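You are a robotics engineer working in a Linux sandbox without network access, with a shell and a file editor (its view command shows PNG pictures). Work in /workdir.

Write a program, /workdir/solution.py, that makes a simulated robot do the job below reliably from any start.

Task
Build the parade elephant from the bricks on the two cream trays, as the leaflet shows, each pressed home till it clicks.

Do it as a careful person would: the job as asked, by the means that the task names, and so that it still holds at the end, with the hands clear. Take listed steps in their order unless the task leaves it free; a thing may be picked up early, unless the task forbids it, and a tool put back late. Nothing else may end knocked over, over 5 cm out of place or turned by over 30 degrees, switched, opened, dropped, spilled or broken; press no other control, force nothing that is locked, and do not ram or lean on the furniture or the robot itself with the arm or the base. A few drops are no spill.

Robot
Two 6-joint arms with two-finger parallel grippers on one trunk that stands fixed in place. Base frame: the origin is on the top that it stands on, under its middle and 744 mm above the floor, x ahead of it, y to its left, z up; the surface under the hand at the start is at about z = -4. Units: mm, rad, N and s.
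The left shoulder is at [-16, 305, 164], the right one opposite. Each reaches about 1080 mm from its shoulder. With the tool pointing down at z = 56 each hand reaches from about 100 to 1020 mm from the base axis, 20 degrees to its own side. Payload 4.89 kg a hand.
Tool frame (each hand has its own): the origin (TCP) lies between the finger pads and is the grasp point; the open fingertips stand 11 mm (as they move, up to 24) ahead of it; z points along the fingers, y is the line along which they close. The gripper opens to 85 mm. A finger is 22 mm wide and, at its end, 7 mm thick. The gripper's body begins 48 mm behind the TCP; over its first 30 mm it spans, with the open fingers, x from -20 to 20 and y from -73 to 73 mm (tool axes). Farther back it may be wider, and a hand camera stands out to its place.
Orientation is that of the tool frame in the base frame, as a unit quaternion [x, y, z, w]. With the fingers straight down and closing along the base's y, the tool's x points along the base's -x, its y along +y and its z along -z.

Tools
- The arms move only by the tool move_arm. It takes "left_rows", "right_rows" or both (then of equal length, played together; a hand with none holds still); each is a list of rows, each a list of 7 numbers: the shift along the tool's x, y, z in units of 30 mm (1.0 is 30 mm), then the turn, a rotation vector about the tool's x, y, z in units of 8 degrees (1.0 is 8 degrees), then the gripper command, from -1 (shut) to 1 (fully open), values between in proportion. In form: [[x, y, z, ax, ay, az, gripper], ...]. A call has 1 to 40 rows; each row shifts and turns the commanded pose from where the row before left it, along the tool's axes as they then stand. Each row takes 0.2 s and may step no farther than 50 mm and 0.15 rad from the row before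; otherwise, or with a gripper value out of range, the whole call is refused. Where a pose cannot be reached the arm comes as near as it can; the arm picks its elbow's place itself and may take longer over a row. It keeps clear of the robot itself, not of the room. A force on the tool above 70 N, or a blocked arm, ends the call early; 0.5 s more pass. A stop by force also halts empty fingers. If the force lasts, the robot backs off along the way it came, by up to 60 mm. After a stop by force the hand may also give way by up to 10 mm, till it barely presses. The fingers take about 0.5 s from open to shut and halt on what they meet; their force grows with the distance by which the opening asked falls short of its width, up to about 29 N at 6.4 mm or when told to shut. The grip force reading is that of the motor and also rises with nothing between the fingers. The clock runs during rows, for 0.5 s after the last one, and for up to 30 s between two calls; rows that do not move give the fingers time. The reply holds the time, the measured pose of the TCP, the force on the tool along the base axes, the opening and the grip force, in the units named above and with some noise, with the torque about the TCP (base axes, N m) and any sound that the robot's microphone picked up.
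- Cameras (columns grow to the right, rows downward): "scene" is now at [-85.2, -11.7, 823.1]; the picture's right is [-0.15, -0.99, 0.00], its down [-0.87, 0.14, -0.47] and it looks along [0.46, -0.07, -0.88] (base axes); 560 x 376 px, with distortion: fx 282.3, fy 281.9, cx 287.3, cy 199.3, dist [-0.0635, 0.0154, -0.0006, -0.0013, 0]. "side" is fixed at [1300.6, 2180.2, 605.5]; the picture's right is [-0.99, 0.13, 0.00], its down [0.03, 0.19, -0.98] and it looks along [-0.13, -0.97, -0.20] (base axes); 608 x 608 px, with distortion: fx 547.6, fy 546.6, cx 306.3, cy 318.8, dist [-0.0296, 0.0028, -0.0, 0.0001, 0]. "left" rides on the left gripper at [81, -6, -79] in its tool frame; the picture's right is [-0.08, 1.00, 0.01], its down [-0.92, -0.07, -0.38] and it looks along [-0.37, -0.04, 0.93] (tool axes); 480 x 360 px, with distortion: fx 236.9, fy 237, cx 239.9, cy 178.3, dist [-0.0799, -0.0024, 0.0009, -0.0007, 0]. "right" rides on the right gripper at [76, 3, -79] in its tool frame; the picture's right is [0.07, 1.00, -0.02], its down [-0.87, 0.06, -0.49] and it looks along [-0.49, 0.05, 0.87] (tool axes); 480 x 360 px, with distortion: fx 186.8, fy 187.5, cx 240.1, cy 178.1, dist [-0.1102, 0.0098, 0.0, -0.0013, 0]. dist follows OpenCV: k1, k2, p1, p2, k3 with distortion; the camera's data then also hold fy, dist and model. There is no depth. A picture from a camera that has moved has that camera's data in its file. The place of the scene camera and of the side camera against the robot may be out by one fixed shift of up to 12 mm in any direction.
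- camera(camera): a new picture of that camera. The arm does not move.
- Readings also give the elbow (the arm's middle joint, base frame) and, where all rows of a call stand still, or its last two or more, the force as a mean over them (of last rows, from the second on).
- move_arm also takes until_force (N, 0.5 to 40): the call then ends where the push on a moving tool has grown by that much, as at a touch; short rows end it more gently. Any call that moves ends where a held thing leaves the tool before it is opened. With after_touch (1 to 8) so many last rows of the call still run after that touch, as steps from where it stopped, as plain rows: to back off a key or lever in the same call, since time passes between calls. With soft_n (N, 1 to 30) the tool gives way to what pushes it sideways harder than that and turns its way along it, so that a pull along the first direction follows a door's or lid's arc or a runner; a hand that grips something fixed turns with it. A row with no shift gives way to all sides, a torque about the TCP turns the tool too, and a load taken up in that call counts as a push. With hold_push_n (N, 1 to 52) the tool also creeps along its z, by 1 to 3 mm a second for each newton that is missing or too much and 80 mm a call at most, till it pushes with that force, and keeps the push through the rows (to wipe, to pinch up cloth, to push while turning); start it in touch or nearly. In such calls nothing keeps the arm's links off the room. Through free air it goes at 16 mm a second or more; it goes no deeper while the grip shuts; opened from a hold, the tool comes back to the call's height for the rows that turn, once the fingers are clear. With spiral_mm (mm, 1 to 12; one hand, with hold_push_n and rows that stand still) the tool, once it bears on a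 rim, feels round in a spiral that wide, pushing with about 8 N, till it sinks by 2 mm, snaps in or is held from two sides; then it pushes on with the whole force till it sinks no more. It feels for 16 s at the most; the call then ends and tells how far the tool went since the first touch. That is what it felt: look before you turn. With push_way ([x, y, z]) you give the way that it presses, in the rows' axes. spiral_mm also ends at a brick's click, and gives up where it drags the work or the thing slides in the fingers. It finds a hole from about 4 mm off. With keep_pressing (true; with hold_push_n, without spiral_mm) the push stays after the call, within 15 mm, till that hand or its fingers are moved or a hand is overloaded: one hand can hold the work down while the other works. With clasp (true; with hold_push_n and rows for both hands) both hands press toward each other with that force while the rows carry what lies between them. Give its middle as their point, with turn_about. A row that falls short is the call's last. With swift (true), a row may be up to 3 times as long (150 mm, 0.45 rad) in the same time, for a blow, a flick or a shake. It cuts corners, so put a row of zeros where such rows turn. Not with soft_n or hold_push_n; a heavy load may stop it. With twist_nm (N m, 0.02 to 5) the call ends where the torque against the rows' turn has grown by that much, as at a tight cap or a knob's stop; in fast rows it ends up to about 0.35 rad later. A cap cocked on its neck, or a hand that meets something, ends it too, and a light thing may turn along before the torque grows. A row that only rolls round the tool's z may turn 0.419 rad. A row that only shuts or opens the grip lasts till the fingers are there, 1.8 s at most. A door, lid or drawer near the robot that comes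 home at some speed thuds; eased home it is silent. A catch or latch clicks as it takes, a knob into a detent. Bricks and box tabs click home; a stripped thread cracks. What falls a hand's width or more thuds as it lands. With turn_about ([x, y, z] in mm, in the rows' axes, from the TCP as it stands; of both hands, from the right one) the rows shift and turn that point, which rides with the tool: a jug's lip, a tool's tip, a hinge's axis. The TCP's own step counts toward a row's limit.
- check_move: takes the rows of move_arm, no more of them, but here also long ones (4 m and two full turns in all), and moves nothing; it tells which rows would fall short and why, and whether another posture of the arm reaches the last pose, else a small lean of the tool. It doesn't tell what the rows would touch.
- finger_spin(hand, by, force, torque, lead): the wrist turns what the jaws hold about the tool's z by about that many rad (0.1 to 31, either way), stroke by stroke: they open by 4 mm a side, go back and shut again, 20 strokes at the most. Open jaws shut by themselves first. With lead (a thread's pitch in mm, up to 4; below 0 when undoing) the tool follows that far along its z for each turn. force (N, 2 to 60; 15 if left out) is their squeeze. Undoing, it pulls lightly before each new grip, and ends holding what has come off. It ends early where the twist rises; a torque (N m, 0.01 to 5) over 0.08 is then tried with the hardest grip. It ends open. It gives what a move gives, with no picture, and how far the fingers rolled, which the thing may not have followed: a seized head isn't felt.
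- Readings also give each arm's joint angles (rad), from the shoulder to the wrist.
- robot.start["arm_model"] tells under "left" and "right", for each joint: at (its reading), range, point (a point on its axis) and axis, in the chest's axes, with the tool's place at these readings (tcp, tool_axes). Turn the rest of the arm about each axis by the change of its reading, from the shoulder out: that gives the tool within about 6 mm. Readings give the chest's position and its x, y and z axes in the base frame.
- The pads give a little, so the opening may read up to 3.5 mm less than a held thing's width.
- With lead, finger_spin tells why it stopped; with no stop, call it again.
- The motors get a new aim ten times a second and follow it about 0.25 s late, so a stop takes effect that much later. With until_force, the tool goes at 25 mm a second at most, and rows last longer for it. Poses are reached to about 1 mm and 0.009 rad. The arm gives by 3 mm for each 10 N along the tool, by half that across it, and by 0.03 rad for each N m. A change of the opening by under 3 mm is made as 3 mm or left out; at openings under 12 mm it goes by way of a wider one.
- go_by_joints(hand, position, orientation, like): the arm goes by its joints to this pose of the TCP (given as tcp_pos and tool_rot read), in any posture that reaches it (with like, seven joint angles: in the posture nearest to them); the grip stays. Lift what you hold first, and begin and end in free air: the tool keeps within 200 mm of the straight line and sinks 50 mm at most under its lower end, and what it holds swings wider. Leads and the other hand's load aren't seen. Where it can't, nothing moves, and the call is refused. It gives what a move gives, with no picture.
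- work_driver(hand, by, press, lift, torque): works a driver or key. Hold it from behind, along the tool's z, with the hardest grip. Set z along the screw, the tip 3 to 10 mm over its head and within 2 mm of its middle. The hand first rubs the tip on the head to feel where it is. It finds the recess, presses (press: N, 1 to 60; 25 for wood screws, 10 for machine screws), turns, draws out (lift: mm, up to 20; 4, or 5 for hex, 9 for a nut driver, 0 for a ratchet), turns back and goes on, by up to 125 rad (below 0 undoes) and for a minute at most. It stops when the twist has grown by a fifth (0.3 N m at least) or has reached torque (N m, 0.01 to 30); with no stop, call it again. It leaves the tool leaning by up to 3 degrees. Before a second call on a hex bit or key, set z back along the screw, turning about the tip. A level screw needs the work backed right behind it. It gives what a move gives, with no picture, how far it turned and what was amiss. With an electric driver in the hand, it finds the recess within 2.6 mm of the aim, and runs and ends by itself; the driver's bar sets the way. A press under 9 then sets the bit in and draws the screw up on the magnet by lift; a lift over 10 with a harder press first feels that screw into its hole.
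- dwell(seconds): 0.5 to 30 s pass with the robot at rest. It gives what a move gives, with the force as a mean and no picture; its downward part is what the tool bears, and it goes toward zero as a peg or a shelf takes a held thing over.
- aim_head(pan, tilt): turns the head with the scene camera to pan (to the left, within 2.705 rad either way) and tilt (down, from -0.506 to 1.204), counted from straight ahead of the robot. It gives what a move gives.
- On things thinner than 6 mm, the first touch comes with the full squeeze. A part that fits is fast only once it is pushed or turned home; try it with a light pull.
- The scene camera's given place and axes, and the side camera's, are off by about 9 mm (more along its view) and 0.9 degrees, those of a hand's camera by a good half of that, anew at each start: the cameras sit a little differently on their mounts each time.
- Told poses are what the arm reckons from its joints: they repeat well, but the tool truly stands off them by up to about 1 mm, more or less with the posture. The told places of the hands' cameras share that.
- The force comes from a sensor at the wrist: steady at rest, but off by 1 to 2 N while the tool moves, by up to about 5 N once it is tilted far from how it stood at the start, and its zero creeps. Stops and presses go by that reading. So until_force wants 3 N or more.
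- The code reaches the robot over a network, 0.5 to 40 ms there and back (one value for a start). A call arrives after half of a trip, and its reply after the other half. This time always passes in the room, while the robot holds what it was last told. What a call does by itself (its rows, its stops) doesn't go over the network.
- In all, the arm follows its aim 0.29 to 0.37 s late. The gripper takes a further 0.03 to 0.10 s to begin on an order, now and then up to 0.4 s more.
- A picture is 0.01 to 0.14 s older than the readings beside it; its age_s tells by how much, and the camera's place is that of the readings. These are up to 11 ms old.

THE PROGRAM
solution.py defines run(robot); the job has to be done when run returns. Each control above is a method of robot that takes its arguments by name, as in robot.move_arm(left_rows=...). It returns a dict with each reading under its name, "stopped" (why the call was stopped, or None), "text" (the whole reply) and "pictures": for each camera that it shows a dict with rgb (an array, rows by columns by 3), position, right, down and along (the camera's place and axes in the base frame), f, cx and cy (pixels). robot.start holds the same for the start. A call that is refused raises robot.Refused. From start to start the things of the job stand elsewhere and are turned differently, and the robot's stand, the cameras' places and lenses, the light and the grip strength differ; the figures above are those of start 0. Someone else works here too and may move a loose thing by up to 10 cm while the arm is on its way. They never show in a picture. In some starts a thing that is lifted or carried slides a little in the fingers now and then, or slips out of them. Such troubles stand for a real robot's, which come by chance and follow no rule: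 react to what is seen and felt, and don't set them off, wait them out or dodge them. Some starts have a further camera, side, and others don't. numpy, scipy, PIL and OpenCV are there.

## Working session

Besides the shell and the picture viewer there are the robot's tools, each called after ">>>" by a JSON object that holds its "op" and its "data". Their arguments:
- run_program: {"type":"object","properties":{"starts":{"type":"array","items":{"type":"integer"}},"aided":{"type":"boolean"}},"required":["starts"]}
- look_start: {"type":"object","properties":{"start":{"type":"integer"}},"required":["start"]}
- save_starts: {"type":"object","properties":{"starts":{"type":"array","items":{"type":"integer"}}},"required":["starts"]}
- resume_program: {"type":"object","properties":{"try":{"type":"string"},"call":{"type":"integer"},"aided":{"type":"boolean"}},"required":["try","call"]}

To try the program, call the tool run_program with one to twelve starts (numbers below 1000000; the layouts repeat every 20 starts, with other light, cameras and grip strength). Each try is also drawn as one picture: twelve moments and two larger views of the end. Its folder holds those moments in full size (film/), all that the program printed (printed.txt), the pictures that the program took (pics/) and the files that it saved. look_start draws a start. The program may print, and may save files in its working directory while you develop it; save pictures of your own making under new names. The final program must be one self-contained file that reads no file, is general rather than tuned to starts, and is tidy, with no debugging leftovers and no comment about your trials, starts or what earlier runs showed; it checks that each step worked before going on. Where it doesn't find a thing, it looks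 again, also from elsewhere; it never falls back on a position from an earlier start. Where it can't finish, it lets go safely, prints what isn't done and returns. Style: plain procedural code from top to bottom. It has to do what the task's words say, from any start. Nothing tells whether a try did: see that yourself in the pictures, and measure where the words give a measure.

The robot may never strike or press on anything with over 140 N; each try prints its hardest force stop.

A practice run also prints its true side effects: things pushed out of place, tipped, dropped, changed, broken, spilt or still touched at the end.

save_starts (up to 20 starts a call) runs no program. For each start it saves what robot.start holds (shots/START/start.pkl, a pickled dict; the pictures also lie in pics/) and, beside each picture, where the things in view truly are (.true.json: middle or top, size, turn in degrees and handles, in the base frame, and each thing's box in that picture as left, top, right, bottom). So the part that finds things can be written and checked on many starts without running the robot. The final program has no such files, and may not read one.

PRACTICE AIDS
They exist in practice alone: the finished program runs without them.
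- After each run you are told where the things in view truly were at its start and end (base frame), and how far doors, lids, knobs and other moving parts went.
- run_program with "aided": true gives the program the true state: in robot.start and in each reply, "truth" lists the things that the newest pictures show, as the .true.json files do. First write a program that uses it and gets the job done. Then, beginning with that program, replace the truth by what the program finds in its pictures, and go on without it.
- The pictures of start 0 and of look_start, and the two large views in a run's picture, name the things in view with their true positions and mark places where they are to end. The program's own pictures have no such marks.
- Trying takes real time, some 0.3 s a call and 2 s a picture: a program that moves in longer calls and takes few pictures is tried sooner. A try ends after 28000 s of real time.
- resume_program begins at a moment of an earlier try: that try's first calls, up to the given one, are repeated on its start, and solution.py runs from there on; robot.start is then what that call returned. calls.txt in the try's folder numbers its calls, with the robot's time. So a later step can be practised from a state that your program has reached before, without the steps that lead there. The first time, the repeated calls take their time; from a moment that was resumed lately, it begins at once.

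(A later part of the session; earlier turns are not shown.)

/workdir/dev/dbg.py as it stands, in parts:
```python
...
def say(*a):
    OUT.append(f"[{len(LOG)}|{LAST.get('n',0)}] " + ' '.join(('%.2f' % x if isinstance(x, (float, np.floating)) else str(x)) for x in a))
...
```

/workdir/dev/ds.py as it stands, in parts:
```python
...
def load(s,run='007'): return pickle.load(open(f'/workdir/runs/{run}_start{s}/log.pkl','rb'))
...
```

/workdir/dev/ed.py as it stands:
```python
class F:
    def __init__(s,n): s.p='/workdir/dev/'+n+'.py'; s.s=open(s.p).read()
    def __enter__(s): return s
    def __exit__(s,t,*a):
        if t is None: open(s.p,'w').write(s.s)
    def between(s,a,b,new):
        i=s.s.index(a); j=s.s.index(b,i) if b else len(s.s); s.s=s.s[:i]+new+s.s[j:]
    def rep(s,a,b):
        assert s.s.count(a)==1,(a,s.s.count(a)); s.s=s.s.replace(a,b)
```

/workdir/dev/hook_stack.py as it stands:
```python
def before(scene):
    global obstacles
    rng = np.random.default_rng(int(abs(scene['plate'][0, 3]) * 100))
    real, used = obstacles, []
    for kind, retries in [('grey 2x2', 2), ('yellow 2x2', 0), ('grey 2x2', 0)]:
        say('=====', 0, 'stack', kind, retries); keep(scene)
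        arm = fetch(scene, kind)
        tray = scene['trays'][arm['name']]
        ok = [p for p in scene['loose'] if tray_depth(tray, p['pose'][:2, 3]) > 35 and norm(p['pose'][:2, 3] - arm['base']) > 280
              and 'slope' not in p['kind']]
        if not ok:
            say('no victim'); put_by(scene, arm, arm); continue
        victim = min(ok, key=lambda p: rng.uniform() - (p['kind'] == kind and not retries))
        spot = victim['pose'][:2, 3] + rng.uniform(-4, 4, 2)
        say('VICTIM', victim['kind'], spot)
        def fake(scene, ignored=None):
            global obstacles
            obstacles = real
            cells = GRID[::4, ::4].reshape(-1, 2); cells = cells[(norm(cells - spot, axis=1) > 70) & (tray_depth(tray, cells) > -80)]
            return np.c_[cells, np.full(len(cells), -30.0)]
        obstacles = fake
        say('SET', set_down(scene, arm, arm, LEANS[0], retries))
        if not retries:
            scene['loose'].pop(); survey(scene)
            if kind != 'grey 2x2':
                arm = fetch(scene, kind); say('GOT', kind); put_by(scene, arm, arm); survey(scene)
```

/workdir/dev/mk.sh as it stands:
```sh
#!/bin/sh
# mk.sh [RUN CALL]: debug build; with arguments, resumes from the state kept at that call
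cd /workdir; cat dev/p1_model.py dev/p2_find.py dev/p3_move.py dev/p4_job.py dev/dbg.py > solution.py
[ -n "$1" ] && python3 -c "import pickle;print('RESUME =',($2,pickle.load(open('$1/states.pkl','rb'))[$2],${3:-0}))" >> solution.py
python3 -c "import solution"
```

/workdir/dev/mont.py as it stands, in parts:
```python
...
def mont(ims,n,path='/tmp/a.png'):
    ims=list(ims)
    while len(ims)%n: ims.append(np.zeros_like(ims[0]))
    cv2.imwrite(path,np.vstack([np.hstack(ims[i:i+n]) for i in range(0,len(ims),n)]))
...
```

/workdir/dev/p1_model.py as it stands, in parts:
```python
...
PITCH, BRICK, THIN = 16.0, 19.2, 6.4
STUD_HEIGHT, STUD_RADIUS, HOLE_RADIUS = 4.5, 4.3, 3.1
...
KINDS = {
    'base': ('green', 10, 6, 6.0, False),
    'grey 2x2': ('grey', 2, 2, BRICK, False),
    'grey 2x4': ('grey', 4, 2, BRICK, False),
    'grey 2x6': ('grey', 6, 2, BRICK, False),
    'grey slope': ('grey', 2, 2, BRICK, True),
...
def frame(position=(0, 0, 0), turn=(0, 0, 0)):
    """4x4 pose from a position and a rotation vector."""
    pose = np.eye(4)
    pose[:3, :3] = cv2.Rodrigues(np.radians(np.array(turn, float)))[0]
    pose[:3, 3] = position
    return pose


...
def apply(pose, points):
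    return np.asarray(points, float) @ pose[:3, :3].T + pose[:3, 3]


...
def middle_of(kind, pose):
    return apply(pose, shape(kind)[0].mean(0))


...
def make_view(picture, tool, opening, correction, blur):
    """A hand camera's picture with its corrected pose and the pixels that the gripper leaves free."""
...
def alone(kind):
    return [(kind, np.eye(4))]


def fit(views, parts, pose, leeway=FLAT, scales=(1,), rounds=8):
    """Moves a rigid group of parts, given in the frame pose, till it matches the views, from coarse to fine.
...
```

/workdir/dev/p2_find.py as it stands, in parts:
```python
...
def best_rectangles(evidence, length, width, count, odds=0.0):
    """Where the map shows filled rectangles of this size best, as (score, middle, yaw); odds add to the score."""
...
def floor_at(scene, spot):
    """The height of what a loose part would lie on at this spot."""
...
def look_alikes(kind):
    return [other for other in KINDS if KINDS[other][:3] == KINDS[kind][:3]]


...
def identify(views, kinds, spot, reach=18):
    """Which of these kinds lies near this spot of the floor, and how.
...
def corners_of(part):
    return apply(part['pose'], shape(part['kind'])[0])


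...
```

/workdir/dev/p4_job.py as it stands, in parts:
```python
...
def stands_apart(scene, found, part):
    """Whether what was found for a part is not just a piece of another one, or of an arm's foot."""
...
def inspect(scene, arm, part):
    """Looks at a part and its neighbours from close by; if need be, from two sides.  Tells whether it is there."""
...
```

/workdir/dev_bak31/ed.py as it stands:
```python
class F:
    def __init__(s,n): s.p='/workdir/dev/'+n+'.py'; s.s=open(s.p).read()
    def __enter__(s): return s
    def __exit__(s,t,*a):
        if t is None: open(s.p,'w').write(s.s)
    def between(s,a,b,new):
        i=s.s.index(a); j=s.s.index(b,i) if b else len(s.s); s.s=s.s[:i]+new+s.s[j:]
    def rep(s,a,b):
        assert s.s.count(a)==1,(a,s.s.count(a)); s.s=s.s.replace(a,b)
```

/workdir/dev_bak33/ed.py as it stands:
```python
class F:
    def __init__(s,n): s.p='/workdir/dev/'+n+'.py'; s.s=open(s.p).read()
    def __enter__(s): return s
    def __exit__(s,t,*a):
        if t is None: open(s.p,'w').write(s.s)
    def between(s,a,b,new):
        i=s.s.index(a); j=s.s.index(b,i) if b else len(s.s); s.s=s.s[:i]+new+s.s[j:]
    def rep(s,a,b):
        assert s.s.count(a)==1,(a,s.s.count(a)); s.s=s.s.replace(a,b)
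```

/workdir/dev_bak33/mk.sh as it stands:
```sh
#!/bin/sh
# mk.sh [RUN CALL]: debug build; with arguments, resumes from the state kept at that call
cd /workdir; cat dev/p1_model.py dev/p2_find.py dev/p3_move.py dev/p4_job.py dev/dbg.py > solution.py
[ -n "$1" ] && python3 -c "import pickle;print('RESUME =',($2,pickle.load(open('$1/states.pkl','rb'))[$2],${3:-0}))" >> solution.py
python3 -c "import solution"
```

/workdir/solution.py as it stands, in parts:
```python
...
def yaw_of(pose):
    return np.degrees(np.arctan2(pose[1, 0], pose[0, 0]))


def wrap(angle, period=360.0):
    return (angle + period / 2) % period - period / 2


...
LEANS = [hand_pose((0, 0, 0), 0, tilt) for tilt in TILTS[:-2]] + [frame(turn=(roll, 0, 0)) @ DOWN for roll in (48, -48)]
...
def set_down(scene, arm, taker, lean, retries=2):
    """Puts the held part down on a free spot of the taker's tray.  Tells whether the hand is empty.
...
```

```bash
cd /workdir; for s in 27 30; do echo "#### $s"; grep -E "=====|VICTIM|victim|SET|GOT|set down|  at |inspect 2.* 0\.[5-9].$|NOT TAKEN|HEARD [^c]|STOPPED|grasp|gripped" runs/037_start$s/out.txt | cut -c1-130 | head -100; done
```

```text
#### 27
[24|84] ===== 0 stack grey 2x2 2
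[25|88] grasp (270, 0, 6.5, 5, 0, np.float64(6.0)) True
[26|93]   gripped 31.50 [-0.47 -0.08 -0.15  0.23 -0.02  0.04]
[26|94] VICTIM red plate [414.85 141.83]
[26|96] set down [420.15 148.    34.1    0.   180.     0.  ] -15.00 0.00 0.00
[26|97]    at [  0.25  -0.5  -10.6   -0.11  -0.11   0.11]
[26|100] set down [324.15 164.    34.1    0.   180.     0.  ] -15.00 0.00 0.00
[26|101]    at [-0.05  0.1   0.1  -0.11 -0.11  0.11]
[26|103] SET True
[26|103] ===== 0 stack yellow 2x2 0
[27|119] grasp (0, 0, 6.5, 5, 30, np.float64(8.4)) False
[28|124]   gripped 31.50 [ 0.1  -0.02  0.11  0.09  0.13 -0.13]
[28|127] set down [ 424.37 -355.57   36.3   -76.37 -132.27  -20.46] -13.00 0.00 30.00
[28|128]    at [-1.55 -0.17 -0.43 -0.33  0.14  0.21]
[29|134] grasp (0, 0, 6.5, 5, 0, np.float64(26.3)) True
[30|139]   gripped 31.50 [ 0.43 -0.89 -0.15 -0.   -0.   -0.04]
[30|140] VICTIM grey 2x6 [ 366.46 -264.4 ]
[30|142] set down [ 371.39 -268.     34.1     0.    180.      0.  ] -15.00 0.00 0.00
[30|143]    at [ -0.71  -0.3  -23.2    0.34  -0.11  -0.11]
[30|145] SET True
[42|185] inspect 2 0 yellow 2x2 [ 372.42 -267.15   36.45] [ 0.06 -0.27 -0.96] 0.58
[42|185] inspect 2 23.70 yellow 2x2 [ 372.2  -268.     37.62] [-0. -0.  1.] 0.87
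[42|186] grasp (0, 0, 6.5, 5, 0, np.float64(7.7)) True
[43|191]   gripped 31.50 [-0.6  -0.4   0.35  0.   -0.23 -0.14]
[43|192] GOT yellow 2x2
[43|194] set down [ 404.7 -332.    33.6    0.   180.     0. ] -15.00 0.00 0.00
[43|195]    at [-0.3  -0.2  -0.5   0.23  0.    0.  ]
[53|229] ===== 0 stack grey 2x2 0
[54|233] grasp (0, 0, 6.5, 5, 0, np.float64(26.3)) True
[55|238]   gripped 31.50 [-0.31  0.02  0.35  0.   -0.23 -0.03]
[55|239] VICTIM grey 2x2 [310.53 252.3 ]
[55|241] set down [308.24 244.    33.6    0.   180.     0.  ] -15.00 0.00 0.00
[55|242]    at [ -0.16  -0.3  -23.7   -0.23   0.11  -0.11]
[55|244] SET True
[65|278] ===== 2 grey 2x2 -3 0 0
[66|284] grasp (0, 0, 6.5, 5, 0, np.float64(17.3)) True
[67|289]   gripped 31.50 [ 0.07 -0.    0.15 -0.11  0.    0.28]
[70|305] ===== 2 grey 2x2 1 0 0
[71|309] grasp (0, 0, 6.5, 5, 15, np.float64(11.5)) False
[72|314]   gripped 31.50 [-0.29 -0.11 -0.17 -0.04  0.06  0.03]
[72|317] set down [ 344.9 -380.    36.1   -0.  -165.    -0. ] -15.00 0.00 15.00
[72|318]    at [-0.46 -0.1  -0.23 -0.1  -0.07 -0.13]
[73|324] grasp (0, 0, 6.5, 5, 0, np.float64(25.0)) True
[74|329]   gripped 31.50 [-0.1   0.31  0.25  0.23 -0.11  0.22]
[76|342] ===== 2 grey 2x2 4 0 0
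[77|347] grasp (0, 0, 6.5, 5, 15, np.float64(12.5)) False
[78|352]   gripped 31.50 [-0.71 -0.34  0.85 -0.04  0.04  0.18]
[78|355] set down [ 344.83 -380.     35.     -0.   -165.     -0.  ] -15.00 0.00 15.00
[78|356]    at [-0.26  0.4  -0.07 -0.2  -0.07 -0.26]
[79|362] grasp (0, 0, 6.5, 5, 0, np.float64(24.8)) True
[80|367]   gripped 31.50 [ 0.02  0.32  0.35 -0.    0.    0.23]
[82|380] ===== 3 grey 2x2 -3 0 1
[83|386] grasp (0, 0, 6.5, 5, 0, np.float64(22.0)) True
[84|391]   gripped 31.50 [ 0.38 -0.44  0.35  0.22  0.08  0.01]
[86|404] ===== 3 grey 2x2 1 0 1
[88|410] inspect 2 0 grey slope [268.54 220.6   22.03] [-0.26  0.33 -0.91] 0.84
[88|411] grasp (180, 0, 6.5, 5, -15, np.float64(7.0)) False
[89|413]   NOT TAKEN [-15.98  -0.66 -19.06   0.27   0.01   0.  ]
[91|420] inspect 2 0 grey slope [268.5  220.7   22.31] [-0.26  0.33 -0.91] 0.83
[93|429] grasp (0, 0, 6.5, 5, 15, np.float64(5.0)) False
[94|434]   gripped 31.50 [ 0.22 -0.22 -0.04 -0.03  0.21  0.01]
[94|437] set down [ 344.15 -380.     36.1    -0.   -165.     -0.  ] -15.00 0.00 15.00
[94|438]    at [-0.49 -0.3   0.07 -0.23  0.06 -0.03]
[95|444] grasp (0, 0, 6.5, 5, 0, np.float64(25.0)) True
[96|449]   gripped 31.50 [-0.59  0.29 -0.35  0.11  0.11 -0.15]
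[98|462] ===== 3 grey 2x2 4 0 1
[99|468] grasp (270, 0, 6.5, 5, 0, np.float64(50.0)) True
[100|473]   gripped 31.50 [0.41 0.03 0.85 0.04 0.11 0.11]
[102|487] ===== 4 grey 2x2 4 0 2
[123|559] grasp (0, 0, 6.5, 5, 0, np.float64(5.1)) True
[124|564]   gripped 31.50 [-0.14 -0.32  0.15 -0.   -0.    0.  ]
[127|589] ===== 4 grey 2x6 -1 0 2
[128|595] grasp (0, 0, 6.5, 5, 0, np.float64(14.9)) True
[129|600]   gripped 31.50 [ 0.1   0.31 -0.25 -0.11 -0.04  0.23]
[130|608] HEARD pop
[146|658] set down [323.77 147.95  34.58   0.   180.     0.  ] -15.00 0.48 0.00
[146|659]    at [  0.87  -1.45 -29.62   0.34   0.     0.  ]
[146|662] set down [387.76 212.03  34.58  31.26 177.27   0.  ] -13.94 0.48 0.00
[146|663]    at [ -0.7    0.22 -31.52   0.21  -0.15   0.39]
[146|668] HEARD pop
[146|670] STOPPED stopped in row 1 (right hand): the held thing left the tool; the commanded pose is now the measured one
[148|682] HEARD thud
[171|757] HEARD pop, pop
[208|884] inspect 2 0 grey 2x6 [ 406.62 -496.05   15.77] [0.06 0.27 0.96] 0.80
[208|885] grasp (180, 0, 6.5, 5, 0, np.float64(17.0)) True
[209|890]   gripped 31.50 [ 0.41  0.02  0.42 -0.25 -0.13 -0.22]
[215|911] STOPPED stopped in row 15 (right hand): the force on the tool passed its limit at 70 N (the readings are from after the 
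[228|952] set down [ 375.9  -236.3    39.56   -0.   -165.     -0.  ] -15.00 6.85 15.00
[228|953]    at [-0.3   0.6  -0.44 -0.1  -0.05 -0.13]
#### 30
[24|84] ===== 0 stack grey 2x2 2
[25|90] grasp (0, 0, 6.5, 5, 0, np.float64(22.0)) True
[26|95]   gripped 31.60 [-0.25  0.17  0.82 -0.12  0.11 -0.21]
[26|96] VICTIM grey 2x4 [ 359.89 -181.94]
[26|98] set down [ 355.88 -188.     24.4     0.    180.      0.  ] -15.00 0.00 0.00
[26|99]    at [ -0.32   0.4  -23.5    0.11  -0.23   0.  ]
[26|102] set down [ 307.88 -284.     24.4     0.    180.      0.  ] -15.00 0.00 0.00
[26|103]    at [-0.22  0.4  -0.    0.11 -0.23  0.  ]
[26|105] SET True
[26|105] ===== 0 stack yellow 2x2 0
[27|111] grasp (270, 0, 6.5, 5, 15, np.float64(14.1)) False
[28|116]   gripped 31.60 [-0.38  0.72  0.66 -0.13 -0.08  0.15]
[28|119] set down [ 360.68  340.     27.5    -0.   -165.     -0.  ] -15.00 0.00 15.00
[28|120]    at [-0.59  0.3  -0.16 -0.13 -0.07  0.1 ]
[29|126] grasp (0, 0, 6.5, 5, 0, np.float64(17.9)) True
[30|131]   gripped 31.60 [-0.54 -0.14  0.18 -0.   -0.11 -0.38]
[30|132] VICTIM grey 2x2 [435.25 154.88]
[30|134] set down [436.33 148.    26.     0.   180.     0.  ] -15.00 0.00 0.00
[30|135]    at [ -0.77  -0.6  -23.4    0.11   0.11   0.  ]
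[30|137] SET True
[42|177] inspect 2 0 yellow 2x2 [444.38 147.39  21.06] [-0.99  0.01 -0.11] 0.63
[42|178] grasp (0, 0, np.float64(15.800000000000004), 5, -25, np.float64(3.4)) False
[43|180]   NOT TAKEN [-10.21  -2.97 -23.09   0.13   0.23  -0.14]
[45|187] inspect 2 0 yellow 2x2 [437.03 154.23  22.32] [0.01 1.   0.04] 0.68
[47|193] inspect 2 0 yellow 2x2 [437.18 140.27  21.67] [ 0.01 -1.    0.08] 0.63
[47|194] grasp (270, 0, np.float64(11.800000000000004), 5, -25, np.float64(7.9)) False
[48|196]   NOT TAKEN [ -8.95  -1.35 -23.57  -0.06  -0.22   0.4 ]
[50|203] inspect 2 0 yellow 2x2 [437.21 154.12  22.07] [0.01 1.   0.03] 0.66
[62|245] inspect 2 0 yellow 2x2 [437.13 153.51  21.08] [0.01 1.   0.03] 0.68
[62|246] grasp (180, 0, np.float64(11.800000000000004), 5, -25, np.float64(25.8)) False
[63|248]   NOT TAKEN [ -9.64   1.96 -23.92  -0.19   0.19   0.06]
[65|255] inspect 2 0 yellow 2x2 [437.15 155.76  20.76] [ 0.01 -0.99 -0.16] 0.67
[67|263] inspect 2 0 yellow 2x2 [435.92 146.76  23.47] [0.01 0.07 1.  ] 0.84
[67|264] grasp (0, 0, 6.5, 5, 0, np.float64(17.2)) True
[68|266]   NOT TAKEN [  0.14  -1.77 -24.78  -0.19  -0.07   0.15]
[70|273] inspect 2 0 yellow 2x2 [437.26 153.83  21.77] [0.01 1.   0.02] 0.68
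[82|313] inspect 2 0 yellow 2x2 [445.08 148.31  20.75] [-0.99  0.01 -0.16] 0.64
[82|314] grasp (180, 4, np.float64(15.800000000000004), 5, -25, np.float64(2.6)) False
[83|319]   gripped 31.60 [-0.21 -0.47 -0.08 -0.13 -0.13  0.03]
[83|322] set down [ 288.13  143.     21.72  -64.29 -111.35  -33.47] -4.86 10.00 55.00
[83|323]    at [-2.35 -0.15  2.61  0.22  0.06 -0.1 ]
[85|331] inspect 2 0 yellow 2x2 [278.81 157.54  12.45] [ 0.5  -0.86 -0.  ] 0.91
[85|332] grasp (270, 0, np.float64(11.800000000000004), 5, -25, np.float64(16.3)) False
[86|337]   gripped 31.60 [ 0.21 -0.03 -0.36  0.03 -0.21 -0.03]
[86|340] set down [ 295.41  144.64   22.56  -84.47 -100.66  -43.97] -6.07 10.00 55.00
[86|341]    at [-0.82  0.23  0.84  0.09  0.31 -0.03]
[87|347] grasp (0, 0, 6.5, 5, 0, np.float64(7.6)) True
[88|352]   gripped 31.60 [-0.22  0.45  0.18 -0.12  0.1   0.19]
[88|353] GOT yellow 2x2
[88|355] set down [355.84 340.    26.     0.   180.     0.  ] -15.00 0.00 0.00
[88|356]    at [ 0.24 -0.2  -0.1   0.11 -0.11 -0.34]
[98|392] ===== 0 stack grey 2x2 0
[101|404] grasp (0, 0, 6.5, 5, 0, np.float64(20.3)) True
[102|409]   gripped 31.60 [-0.56 -0.18 -0.48 -0.11 -0.01 -0.06]
[102|410] VICTIM grey 2x2 [ 310.97 -282.37]
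[102|412] set down [ 308.69 -284.     25.7     0.    180.      0.  ] -15.00 0.00 0.00
[102|413]    at [ -0.21   0.1  -22.5    0.11   0.23  -0.11]
[102|415] SET True
[112|447] ===== 2 grey 2x2 -3 0 0
[113|451] grasp (0, 0, 6.5, 5, 0, np.float64(13.4)) True
[114|456]   gripped 31.60 [-0.28  0.19 -0.32  0.15 -0.21  0.05]
[116|469] ===== 2 grey 2x2 1 0 0
[117|475] grasp (0, 0, 6.5, 5, 0, np.float64(10.8)) True
[118|480]   gripped 31.60 [-0.38  0.47 -0.28 -0.35  0.07  0.05]
[120|495] ===== 2 grey 2x2 4 0 0
[122|501] inspect 2 0 grey slope [ 308.53 -283.59   27.3 ] [-0.   -0.01  1.  ] 0.67
[123|505] grasp (270, 0, 10.5, 5, 0, np.float64(2.7)) True
[124|510]   gripped 31.60 [-0.35  0.1  -0.38 -0.12 -0.19 -0.17]
[126|523] ===== 3 grey 2x2 -3 0 1
[127|529] grasp (270, 0, 6.5, 5, 0, np.float64(22.0)) True
[128|534]   gripped 31.60 [-0.26  0.1  -0.12 -0.11  0.04  0.13]
[130|547] ===== 3 grey 2x2 1 0 1
[132|555] inspect 2 0 grey slope [ 258.84 -185.64   11.49] [0.99 0.14 0.  ] 0.57
[144|593] inspect 2 0 grey slope [482.38 231.12   5.51] [-0. -0.  1.] 0.65
[144|593] inspect 2 10.90 grey slope [482.51 228.87  12.49] [-0.09  0.16  0.98] 0.52
[156|633] inspect 2 0 grey slope [468.78 248.25   1.33] [-0.58  0.78  0.23] 0.68
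[156|633] inspect 2 10.90 grey slope [472.61 243.53   5.74] [-0.01  0.    1.  ] 0.79
[169|678] inspect 2 0 grey slope [ 311.75 -284.78   22.23] [-0.13  0.09  0.99] 0.53
[169|678] inspect 2 23.70 grey 2x2 [ 308.08 -284.34   28.89] [ 0. -0.  1.] 0.83
[169|679] grasp (270, 0, 6.5, 5, 0, np.float64(22.4)) True
[170|684]   gripped 31.60 [ 0.18 -0.16  0.32 -0.11 -0.11 -0.14]
[179|718] HEARD thud, thud
[186|747] HEARD pop
[186|759] set down [ 309.    276.37   24.94   31.26 -177.27   -0.  ] -14.33 0.08 0.00
[186|760]    at [ -0.52   0.27 -21.36  -0.21  -0.15  -0.04]
[186|767] set down [ 404.53  228.93   24.94   90.   -155.88   -0.  ] -13.00 0.08 0.00
[186|768]    at [-1.11 -0.37 -9.26  0.21 -0.14 -0.  ]
[186|771] set down [ 309.    180.37   24.94   31.26 -177.27   -0.  ] -13.38 0.08 0.00
[186|772]    at [ -1.15  -0.06 -32.26   0.21   0.15  -0.17]
[188|782] inspect 2 0 grey 2x2 [295.2  177.8   19.12] [-0.8   0.42 -0.43] 0.82
[188|789] grasp (0, -4, np.float64(11.800000000000004), 5, -15, np.float64(9.6)) False
[189|792]   NOT TAKEN [ -4.77  -8.88 -17.87   0.21  -0.04   0.05]
[191|799] inspect 2 0 grey 2x2 [295.41 177.93  19.04] [-0.8   0.42 -0.42] 0.82
[193|805] inspect 2 0 grey 2x2 [295.47 178.12  18.85] [-0.8   0.42 -0.43] 0.80
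[193|806] grasp (270, 0, np.float64(11.800000000000004), 5, -15, np.float64(9.2)) False
[194|809]   NOT TAKEN [ -4.46  -8.71 -18.12  -0.14  -0.03   0.06]
[196|816] inspect 2 0 grey 2x2 [295.72 178.18  18.19] [-0.81  0.41 -0.42] 0.81
[210|862] inspect 2 0 grey 2x2 [282.56 184.65  20.15] [ 0.5  -0.25 -0.83] 0.68
[210|863] grasp (180, 0, 6.5, 5, 68, np.float64(9.3)) False
[211|868]   gripped 31.60 [-0.23  0.18 -0.08 -0.08  0.15 -0.02]
```

```bash
cd /workdir && awk -F'[|\\]]' '$2>=487 && $2<=660' runs/037_start27/out.txt | grep -v "inspect 1\|inspect 2.* 0\.[0-4].$" | cut -c1-130 | head -70; echo; echo '#### 30';  awk -F'[|\\]]' '$2>=678 && $2<=760' runs/037_start30/out.txt | cut -c1-130 | head -60; rm -f /tmp/a.png; python3 - <<'E'
import sys,pickle,cv2
sys.path.insert(0,'dev'); from mont import mont
ims=[]
for s,idx in ((27,[87,123,124,125,127,130]),(30,[170,171,172])):
    L=pickle.load(open(f'runs/037_start{s}/log.pkl','rb'))
    for i in idx:
        i-=1 if s==27 and i<130 else 0
        r=L[i]; im=r['pictures'][r['cam']]['rgb'][::-1,::-1,::-1].copy(); cv2.putText(im,f"{s}: {i}",(5,15),0,0.5,(0,255,255),1); ims.append(im)
mont(ims,3)
E
```

```text
[102|487] ===== 4 grey 2x2 4 0 2
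[112|521] SURVEY [('grey 2x6', [366.0, -268.0]), ('grey 2x4', [362.0, 308.0]), ('orange plate', [281.0, -321.0]), ('red 2x4', [280
[122|555] SURVEY [('grey 2x6', [366.0, -268.0]), ('grey 2x4', [256.0, 234.0]), ('orange plate', [281.0, -321.0]), ('red 2x4', [280
[123|559] grasp (0, 0, 6.5, 5, 0, np.float64(5.1)) True
[124|561]   pre [0.07 0.58 0.   0.   0.   0.2 ] 0.64
[124|564]   gripped 31.50 [-0.14 -0.32  0.15 -0.   -0.    0.  ]
[125|568]   held [ 0.09 -0.35 -0.01 -0.01 -0.23  0.09] 0.58
[125|568]      slip [ 3.49 -0.21 -3.41 -0.01  0.66  0.1 ] 0.60
[125|568]      slip [ 3.91 -0.21 -3.83 -0.01  0.91  0.12] 0.60
[125|568]      slip [ 3.52 -0.21 -3.45 -0.01  0.68  0.11] 0.60
[125|568]      slip [ 6.4  -0.23 -6.25 -0.    2.38 -0.04] 0.58
[125|568]      slip [ 1.75 -0.26 -1.69 -0.01 -0.29  0.13] 0.60
[125|568]      slip [ 12.39  -0.66 -11.35   0.01  -3.47  -0.05] 0.40
[125|568]      slip [ 4.04 -0.22 -3.96 -0.01  1.    0.12] 0.60
[125|568]      slip [  9.26  -0.8   -8.01   0.01 -11.43  -0.01] 0.39
[125|568]   plate [-0.84 -0.1   0.09] 0.62
[125|572]   touch [ 0.17 -0.08  3.31] 0 [ 0.6  0.  -0.5]
[126|573]   plate [-0.4   0.05  0.13] 0.64
[126|573]   miss 0.69 [ 0.58 -0.28  3.31] True
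[126|574]   PRESS grey 2x2 15.00 (0.0, 0.0) [ 0.53 -0.52  2.81] 0 [ 0.8 -0.3  0. ]
[126|575]   PRESS grey 2x2 20.00 (0.0, 0.0) [ 0.87 -0.91  0.41] 0 [ 1.2 -0.8  0. ]
[126|576]   PRESS grey 2x2 25.00 (0.0, 0.0) [ 0.77 -0.9   0.31] 0 [ 0.9 -0.5  0.2]
[126|577]   PRESS grey 2x2 30.00 (0.0, 0.0) [ 0.7  -0.84 -2.79] 0 [-0.5  1.1  1.8]
[127|578]   held [-2.89 -0.6  -0.02  0.   -0.07 -0.12] 0.76
[127|578]      slip [ 0.15 -0.44 -3.2   0.04 -1.46 -0.24] 0.82
[127|578]   plate [ 0.06 -0.74  0.19] 0.64
[127|578]   seen after [ 3.59 -0.57 -2.8 ]
[127|584]   top [64.   0.  68.1] 20 [ 0.29 -0.59  0.51 -0.02  0.34  0.24] 0.00 2
[127|588] HEARD click
[127|588]   top [60.   0.  68.1] 26 [-0.63 -0.26  0.51  0.12 -0.11 -0.23] 0.00 3
[127|589] ===== 4 grey 2x6 -1 0 2
[128|595] grasp (0, 0, 6.5, 5, 0, np.float64(14.9)) True
[129|597]   pre [-0.34  0.37 -0.    0.   -0.   -0.04] 0.89
[129|600]   gripped 31.50 [ 0.1   0.31 -0.25 -0.11 -0.04  0.23]
[130|604]   held [-0.48  0.18 -0.02  0.04 -0.13 -0.04] 0.79
[130|604]      slip [-0.22  0.18 -0.29  0.05 -0.02 -0.03] 0.79
[130|604]   plate [-0.15  0.47 -0.27] 0.80
[130|606] HEARD click
[130|606]   BLOCKED [-0.31  0.11 19.42]
[130|608] HEARD pop
[131|609] seek plate [328.08 -72.6    0.32   0.     0.   -89.6 ] 0.50
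[132|612] seek plate [345.33 -48.01   0.32   0.     0.   -77.94] 0.53
[133|615] seek plate [ 347.46  -97.89    0.32    0.      0.   -100.91] 0.51
[134|618] seek plate [  94.42 -210.69    0.32   -0.      0.    110.07] 0.48
[135|621] seek plate [ 446.3  -241.63    0.32   -0.      0.     90.23] 0.52
[136|624]   held [-0.1   0.24 -0.01 -0.01 -0.39 -0.16] 0.80
[136|624]      slip [-0.12  0.23 -0.06 -0.01 -0.53 -0.15] 0.80
[136|624]   plate [7.72 4.32 0.6 ] 0.56
[137|627] seek plate [346.58 -79.54   0.32   0.     0.   -89.61] 0.53
[138|630] seek plate [364.23 -52.09   0.32  -0.     0.   101.99] 0.52
[139|633] seek plate [ 363.71 -110.17    0.32   -0.     -0.     79.09] 0.51
[140|636] seek plate [ 104.88 -196.91    0.32   -0.     -0.    -70.24] 0.61
[141|639]   held [-0.33  0.07 -0.04 -0.02 -0.52 -0.12] 0.77
[141|639]      slip [ 0.03  0.07 -0.55 -0.02 -0.53 -0.16] 0.78
[141|639]   plate [ 1.05  3.98 -0.61] 0.06
[141|639]   ELSEWHERE [-45.48   0.6  179.91] 0.63
[142|642] seek plate [348.4  -78.56   0.32   0.     0.   -89.95] 0.53
[143|645] seek plate [366.41 -49.67   0.32   0.     0.   -78.  ] 0.53
[144|648] seek plate [ 366.05 -108.51    0.32    0.      0.   -101.48] 0.50
[145|651] seek plate [ 107.   -200.1     0.32    0.     -0.    -70.72] 0.56
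[146|654]   held [-0.12  0.05 -0.03 -0.02 -0.48 -0.18] 0.77
[146|654]      slip [ 0.19  0.05 -0.49 -0.02 -0.54 -0.23] 0.77
[146|654]   plate [-0.94  1.7  -0.94] 0.07
[146|654]   ELSEWHERE [ -44.78    0.53 -179.91] 0.63
[146|658] set down [323.77 147.95  34.58   0.   180.     0.  ] -15.00 0.48 0.00
[146|659]    at [  0.87  -1.45 -29.62   0.34   0.     0.  ]

#### 30
[169|678] inspect 2 0 grey slope [ 311.75 -284.78   22.23] [-0.13  0.09  0.99] 0.53
[169|678] inspect 2 23.70 grey 2x2 [ 308.08 -284.34   28.89] [ 0. -0.  1.] 0.83
[169|679] grasp (270, 0, 6.5, 5, 0, np.float64(22.4)) True
[170|681]   pre [-0.44  0.73 -0.    0.    0.    0.62] 0.80
[170|684]   gripped 31.60 [ 0.18 -0.16  0.32 -0.11 -0.11 -0.14]
[171|688]   held [ 0.43  0.19  0.02 -0.    0.08 -0.07] 0.55
[171|688]      slip [-1.15  0.11  1.63 -0.   -0.46 -0.01] 0.58
[171|688]      slip [-1.1   0.14  1.6   0.   -0.62 -0.05] 0.56
[171|688]      slip [-1.14  0.11  1.62 -0.01 -0.44 -0.  ] 0.58
[171|688]      slip [-1.07  0.14  1.57  0.   -0.6  -0.06] 0.56
[171|688]      slip [-1.16  0.12  1.65 -0.   -0.53 -0.03] 0.57
[171|688]      slip [ 1.83  0.32 14.41 -0.01 15.22 -0.  ] 0.22
[171|688]      slip [-1.14  0.11  1.62 -0.   -0.44 -0.02] 0.58
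[171|688]      slip [-0.66  0.31  1.28  0.02 -1.74 -0.09] 0.48
[171|688]   plate [-0.12  0.61  0.15] 0.78
[171|690]   BLOCKED [ 0.5  -0.48 27.88]
[172|693] seek plate [392.95 -33.85  -8.41  -0.     0.    15.09] 0.58
[173|696] seek plate [392.97 -33.84  -8.41  -0.    -0.    14.94] 0.49
[174|699] seek plate [392.61 -33.46  -8.41  -0.     0.    15.08] 0.76
[175|702]   held [ 0.81 -0.    0.02 -0.01  0.08 -0.03] 0.53
[175|702]      slip [-0.72 -0.1   1.61  0.01 -0.41 -0.1 ] 0.54
[175|702]      slip [-0.66 -0.06  1.58  0.01 -0.62 -0.15] 0.53
[175|702]      slip [-0.77 -0.11  1.66  0.   -0.34 -0.1 ] 0.55
[175|702]      slip [-0.61 -0.04  1.55  0.02 -0.71 -0.17] 0.52
[175|702]      slip [-0.8  -0.13  1.67 -0.   -0.27 -0.08] 0.56
[175|702]      slip [ 1.36  0.41 -0.07  0.03 -3.66 -0.05] 0.43
[175|702]      slip [-0.72 -0.1   1.62  0.   -0.34 -0.09] 0.55
[175|702]      slip [ 0.01  0.16  1.07  0.03 -2.23 -0.18] 0.45
[175|702]   plate [0.19 0.36 0.13] 0.77
[175|704]   BLOCKED [ 0.36  0.22 27.07]
[176|707] seek plate [ 266.13 -143.93   -8.41    0.     -0.      4.85] 0.30
[177|710] seek plate [ 298.07 -130.75   -8.41    0.     -0.     16.42] 0.27
[178|713] seek plate [ 272.37 -155.94   -8.41    0.     -0.     -6.64] 0.30
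[179|716] seek plate [ -25.93 -310.29   -8.41    0.      0.    -41.28] 0.21
[179|718] HEARD thud, thud
[180|719] seek plate [ 306.48 -223.92   -8.41   -0.      0.      5.42] 0.43
[181|722] seek plate [ 310.05 -231.43   -8.41   -0.     -0.      2.07] 0.67
[181|724] HEARD click
[182|729] seek plate [ 325.76 -224.83   -8.41   -0.     -0.     -9.48] 0.31
[183|732] seek plate [ 326.13 -232.5    -8.41   -0.     -0.      1.07] 0.44
[184|735] seek plate [ 333.65 -246.68   -8.41   -0.      0.   -170.29] 0.19
[185|738] seek plate [ 324.49 -224.57   -8.41   -0.      0.      3.  ] 0.44
[186|741] seek plate [ 330.6  -232.03   -8.41   -0.     -0.      1.05] 0.73
[186|747] HEARD pop
[186|759] HEARD click, pop
[186|759] set down [ 309.    276.37   24.94   31.26 -177.27   -0.  ] -14.33 0.08 0.00
[186|760]    at [ -0.52   0.27 -21.36  -0.21  -0.15  -0.04]
```

View /tmp/a.png

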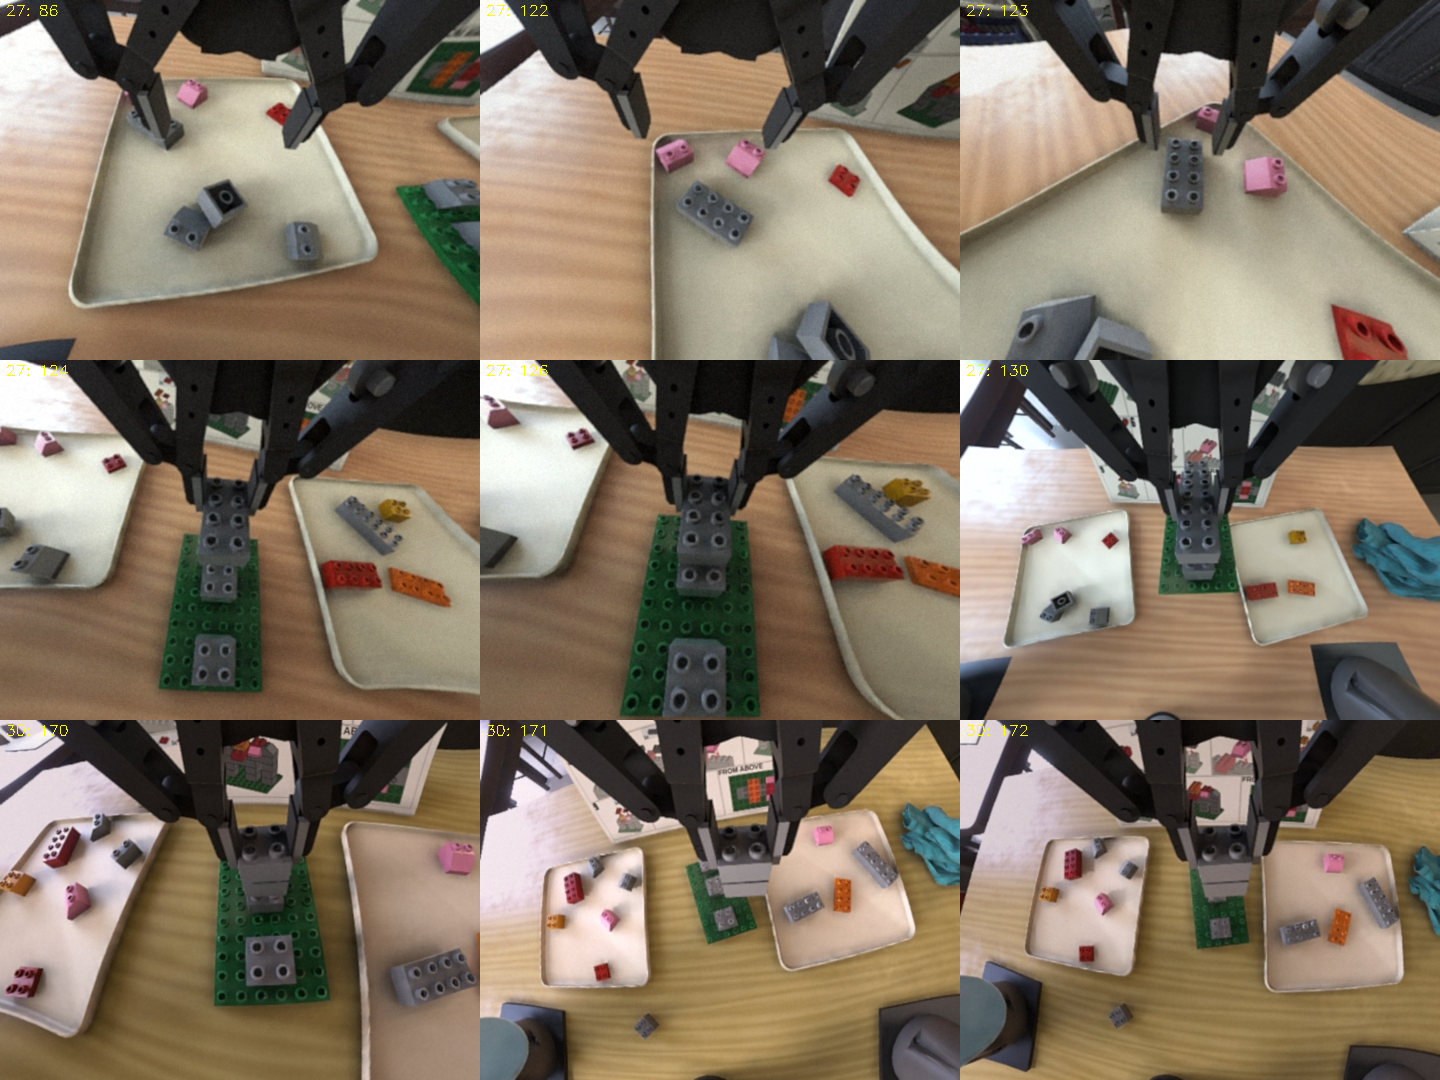

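```bash
cd /workdir/dev && cat > /tmp/e.py <<'E'
from ed import F
with F('p2_find') as f:
    f.rep('''def cells_near(''','''def lengthened(views, found):
    """What was found, or the longer brick of which it is only a piece."""
    colour, nx, ny = KINDS[found['kind']][:3]
    readings = [found]
    for kind, (other, length, *_) in KINDS.items():
        if other == colour and length > nx and found['pose'][2, 2] > 0.99:
            for turn, shift in itertools.product((0, 90) if nx == ny else (0,), range(nx - length, length - nx + 1, 2)):
                guess = found['pose'] @ frame(turn=(0, 0, turn)) @ frame((shift * PITCH / 2, 0, 0))
                pose, likeness = fit(views, alone(kind), guess)
                readings.append({'kind': kind, 'pose': pose, 'likeness': likeness})
    return max(readings, key=lambda reading: reading['likeness'])


def cells_near(''')
    f.rep('''        for score, spot, yaw in best_rectangles(evidence[colour] * left, nx * PITCH + 2, ny * PITCH + 2, count, odds):
''','''        seen = sum(cells_near(corners_of(part), -8) for part in scene['loose']
                   if part['likeness'] and part['kind'] == kind and nx > ny)
        for score, spot, yaw in best_rectangles(evidence[colour] * left, nx * PITCH + 2, ny * PITCH + 2, count,
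                                                odds + 0.25 * seen):
''')
with F('p4_job') as f:
    f.between('''    for lift in (0, BRICK + STUD_HEIGHT''','''def inspect(''','''    best = {'likeness': 0.0}
    for lift in (0, BRICK + STUD_HEIGHT, THIN + STUD_HEIGHT) if len(views) > 1 else (0,):
        found = identify(views, look_alikes(part['kind']), (*middle, floor_at(scene, middle) + lift))
        found = lengthened(views, found)
        say('inspect', len(views), lift, found['kind'], middle_of(found['kind'], found['pose']), found['pose'][:3, 2], found['likeness'])
        if found['likeness'] > max(least, best['likeness']) and stands_apart(scene, found, part):
            best = found
        if best['likeness'] > 0.75:
            break
    part.update(best)


''')
print('ok')
E
PYTHONPATH=. python3 /tmp/e.py && cat lib.py && cat > t28.py <<'E'
import pickle,glob,time,numpy as np,sys
exec(''.join(open(f'/workdir/dev/{p}.py').read() for p in ('p1_model','p2_find')))
true,false,t=[],[],[]
_max=max
for run in sorted(glob.glob('/workdir/runs/032_*')):
    for r in pickle.load(open(run+'/log.pkl','rb')):
        if r['tag']!='inspect' or not r['part']['likeness'] or r['part']['pose'][2,2]<0.99: continue
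        p=r['part']; c=r['cam']; rd=r['read']
        if KINDS[p['kind']][0] not in('grey','red'): continue
        v=make_view(r['pictures'][c],frame(rd[c+'_tcp_pos'],Rotation.from_quat(rd[c+'_tool_rot']).as_rotvec(degrees=True)),85.0,r['corr'],r['blur'])
        t0=time.time(); g=lengthened([v],dict(p,likeness=0.0)); t.append(time.time()-t0)
        if g['likeness']: true.append((round(g['likeness']-p['likeness'],2),p['kind'],run[-7:]))
        for kinds in {'grey 2x4':['grey 2x2'],'grey 2x6':['grey 2x2','grey 2x4']}.get(p['kind'],[]):
            f=identify([v],look_alikes(kinds),apply(p['pose'],(12,0,0))); g=lengthened([v],f)
            false.append((p['kind'][5:],f['kind'][5:],round(float(f['likeness']),2),g['kind'][5:],round(float(g['likeness']),2)))
print(len(true),'margins',sorted(true)[::-1][:6],'time',np.mean(t)); print(len(false),'wrong left',[f for f in false if f[0]!=f[3]]); print(sorted(false,key=lambda f:-f[2])[:8])
E
timeout 560 python3 t28.py
```

```text
ok
import types,sys
def build(*parts):
    m=types.ModuleType('M'); src=''.join(open('/workdir/dev/'+p+'.py').read() for p in parts)
    open('/tmp/M.py','w').write(src); exec(compile(src,'/tmp/M.py','exec'),m.__dict__); sys.modules['M']=m; return m
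201 margins [(np.float64(-0.31), 'grey 2x4', 'start50'), (np.float64(-0.34), 'grey 2x4', 'start47'), (np.float64(-0.38), 'grey 2x2', 'start56'), (np.float64(-0.4), 'grey 2x2', 'start54'), (np.float64(-0.4), 'grey 2x2', 'start47'), (np.float64(-0.41), 'grey 2x4', 'start53')] time 1.296609760385699
36 wrong left [('2x6', '2x2', 0.79, '2x4', 0.81), ('2x6', '2x2', 0.86, '2x2', 0.86), ('2x6', '2x4', 0.83, '2x4', 0.83), ('2x6', '2x2', 0.83, '2x4', 0.87), ('2x6', '2x4', 0.86, '2x4', 0.86), ('2x6', '2x2', 0.83, '2x4', 0.83), ('2x6', '2x4', 0.84, '2x4', 0.84), ('2x6', '2x2', 0.77, '2x4', 0.81), ('2x6', '2x2', 0.78, '2x4', 0.82), ('2x6', '2x4', 0.83, '2x4', 0.83), ('2x4', '2x2', 0.83, '2x2', 0.83), ('2x6', '2x2', 0.83, '2x4', 0.85), ('2x6', '2x4', 0.85, '2x4', 0.85), ('2x6', '2x4', 0.82, '2x4', 0.82), ('2x6', '2x2', 0.82, '2x4', 0.84), ('2x6', '2x4', 0.8, '2x4', 0.8)]
[('2x6', '2x2', 0.86, '2x2', 0.86), ('2x6', '2x4', 0.86, '2x4', 0.86), ('2x4', '2x2', 0.86, '2x4', 0.87), ('2x6', '2x4', 0.85, '2x4', 0.85), ('2x4', '2x2', 0.85, '2x4', 0.88), ('2x4', '2x2', 0.84, '2x4', 0.87), ('2x6', '2x4', 0.84, '2x4', 0.84), ('2x6', '2x4', 0.83, '2x4', 0.83)]
```

```bash
cd /workdir/dev && cat > /tmp/e.py <<'E'
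from ed import F
with F('p2_find') as f:
    f.rep("""key=lambda reading: reading['likeness'])""","""key=lambda reading: reading['likeness'] + 0.06 * KINDS[reading['kind']][1])""")
    f.rep('''            for turn, shift in itertools.product((0, 90) if nx == ny else (0,), range(nx - length, length - nx + 1, 2)):
                guess = found['pose'] @ frame(turn=(0, 0, turn)) @ frame((shift * PITCH / 2, 0, 0))
''','''            shifts = (np.arange(length - nx + 1) - (length - nx) / 2) * PITCH
            for turn, shift in itertools.product((0, 90) if nx == ny else (0,), shifts):
                guess = found['pose'] @ frame(turn=(0, 0, turn)) @ frame((shift, 0, 0))
''')
with F('p4_job') as f:
    f.rep('''        found = lengthened(views, found)
''','''        if found['likeness'] > least:
            found = lengthened(views, found)
''')
print('ok')
E
PYTHONPATH=. python3 /tmp/e.py && sed -i "s/t0=time.time(); g=lengthened(\[v\],dict(p,likeness=0.0)); t.append(time.time()-t0)/g={'likeness':0}; t.append(0)/" t28.py && timeout 560 python3 t28.py && python3 - <<'E'
s=open('hook_stack.py').read()
s=s.replace("say('SET', set_down(scene, arm, arm, LEANS[0], retries))","lean = frame(turn=(0, 0, 20 * (abs(wrap(yaw_of(victim['pose']), 90)) < 8))) @ LEANS[0]\n        say('SET', set_down(scene, arm, arm, lean, retries))")
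open('hook_stack.py','w').write(s)
E
sh mk.sh && cat hook_stack.py >> ../solution.py && cd .. && python3 -c "import solution; print('ready')"
```

```text
ok
0 margins [] time 0.0
36 wrong left []
[('2x6', '2x2', 0.86, '2x6', 0.81), ('2x6', '2x4', 0.86, '2x6', 0.86), ('2x4', '2x2', 0.86, '2x4', 0.87), ('2x6', '2x4', 0.85, '2x6', 0.83), ('2x4', '2x2', 0.85, '2x4', 0.88), ('2x4', '2x2', 0.84, '2x4', 0.87), ('2x6', '2x4', 0.84, '2x6', 0.81), ('2x6', '2x4', 0.83, '2x6', 0.81)]
ready
```

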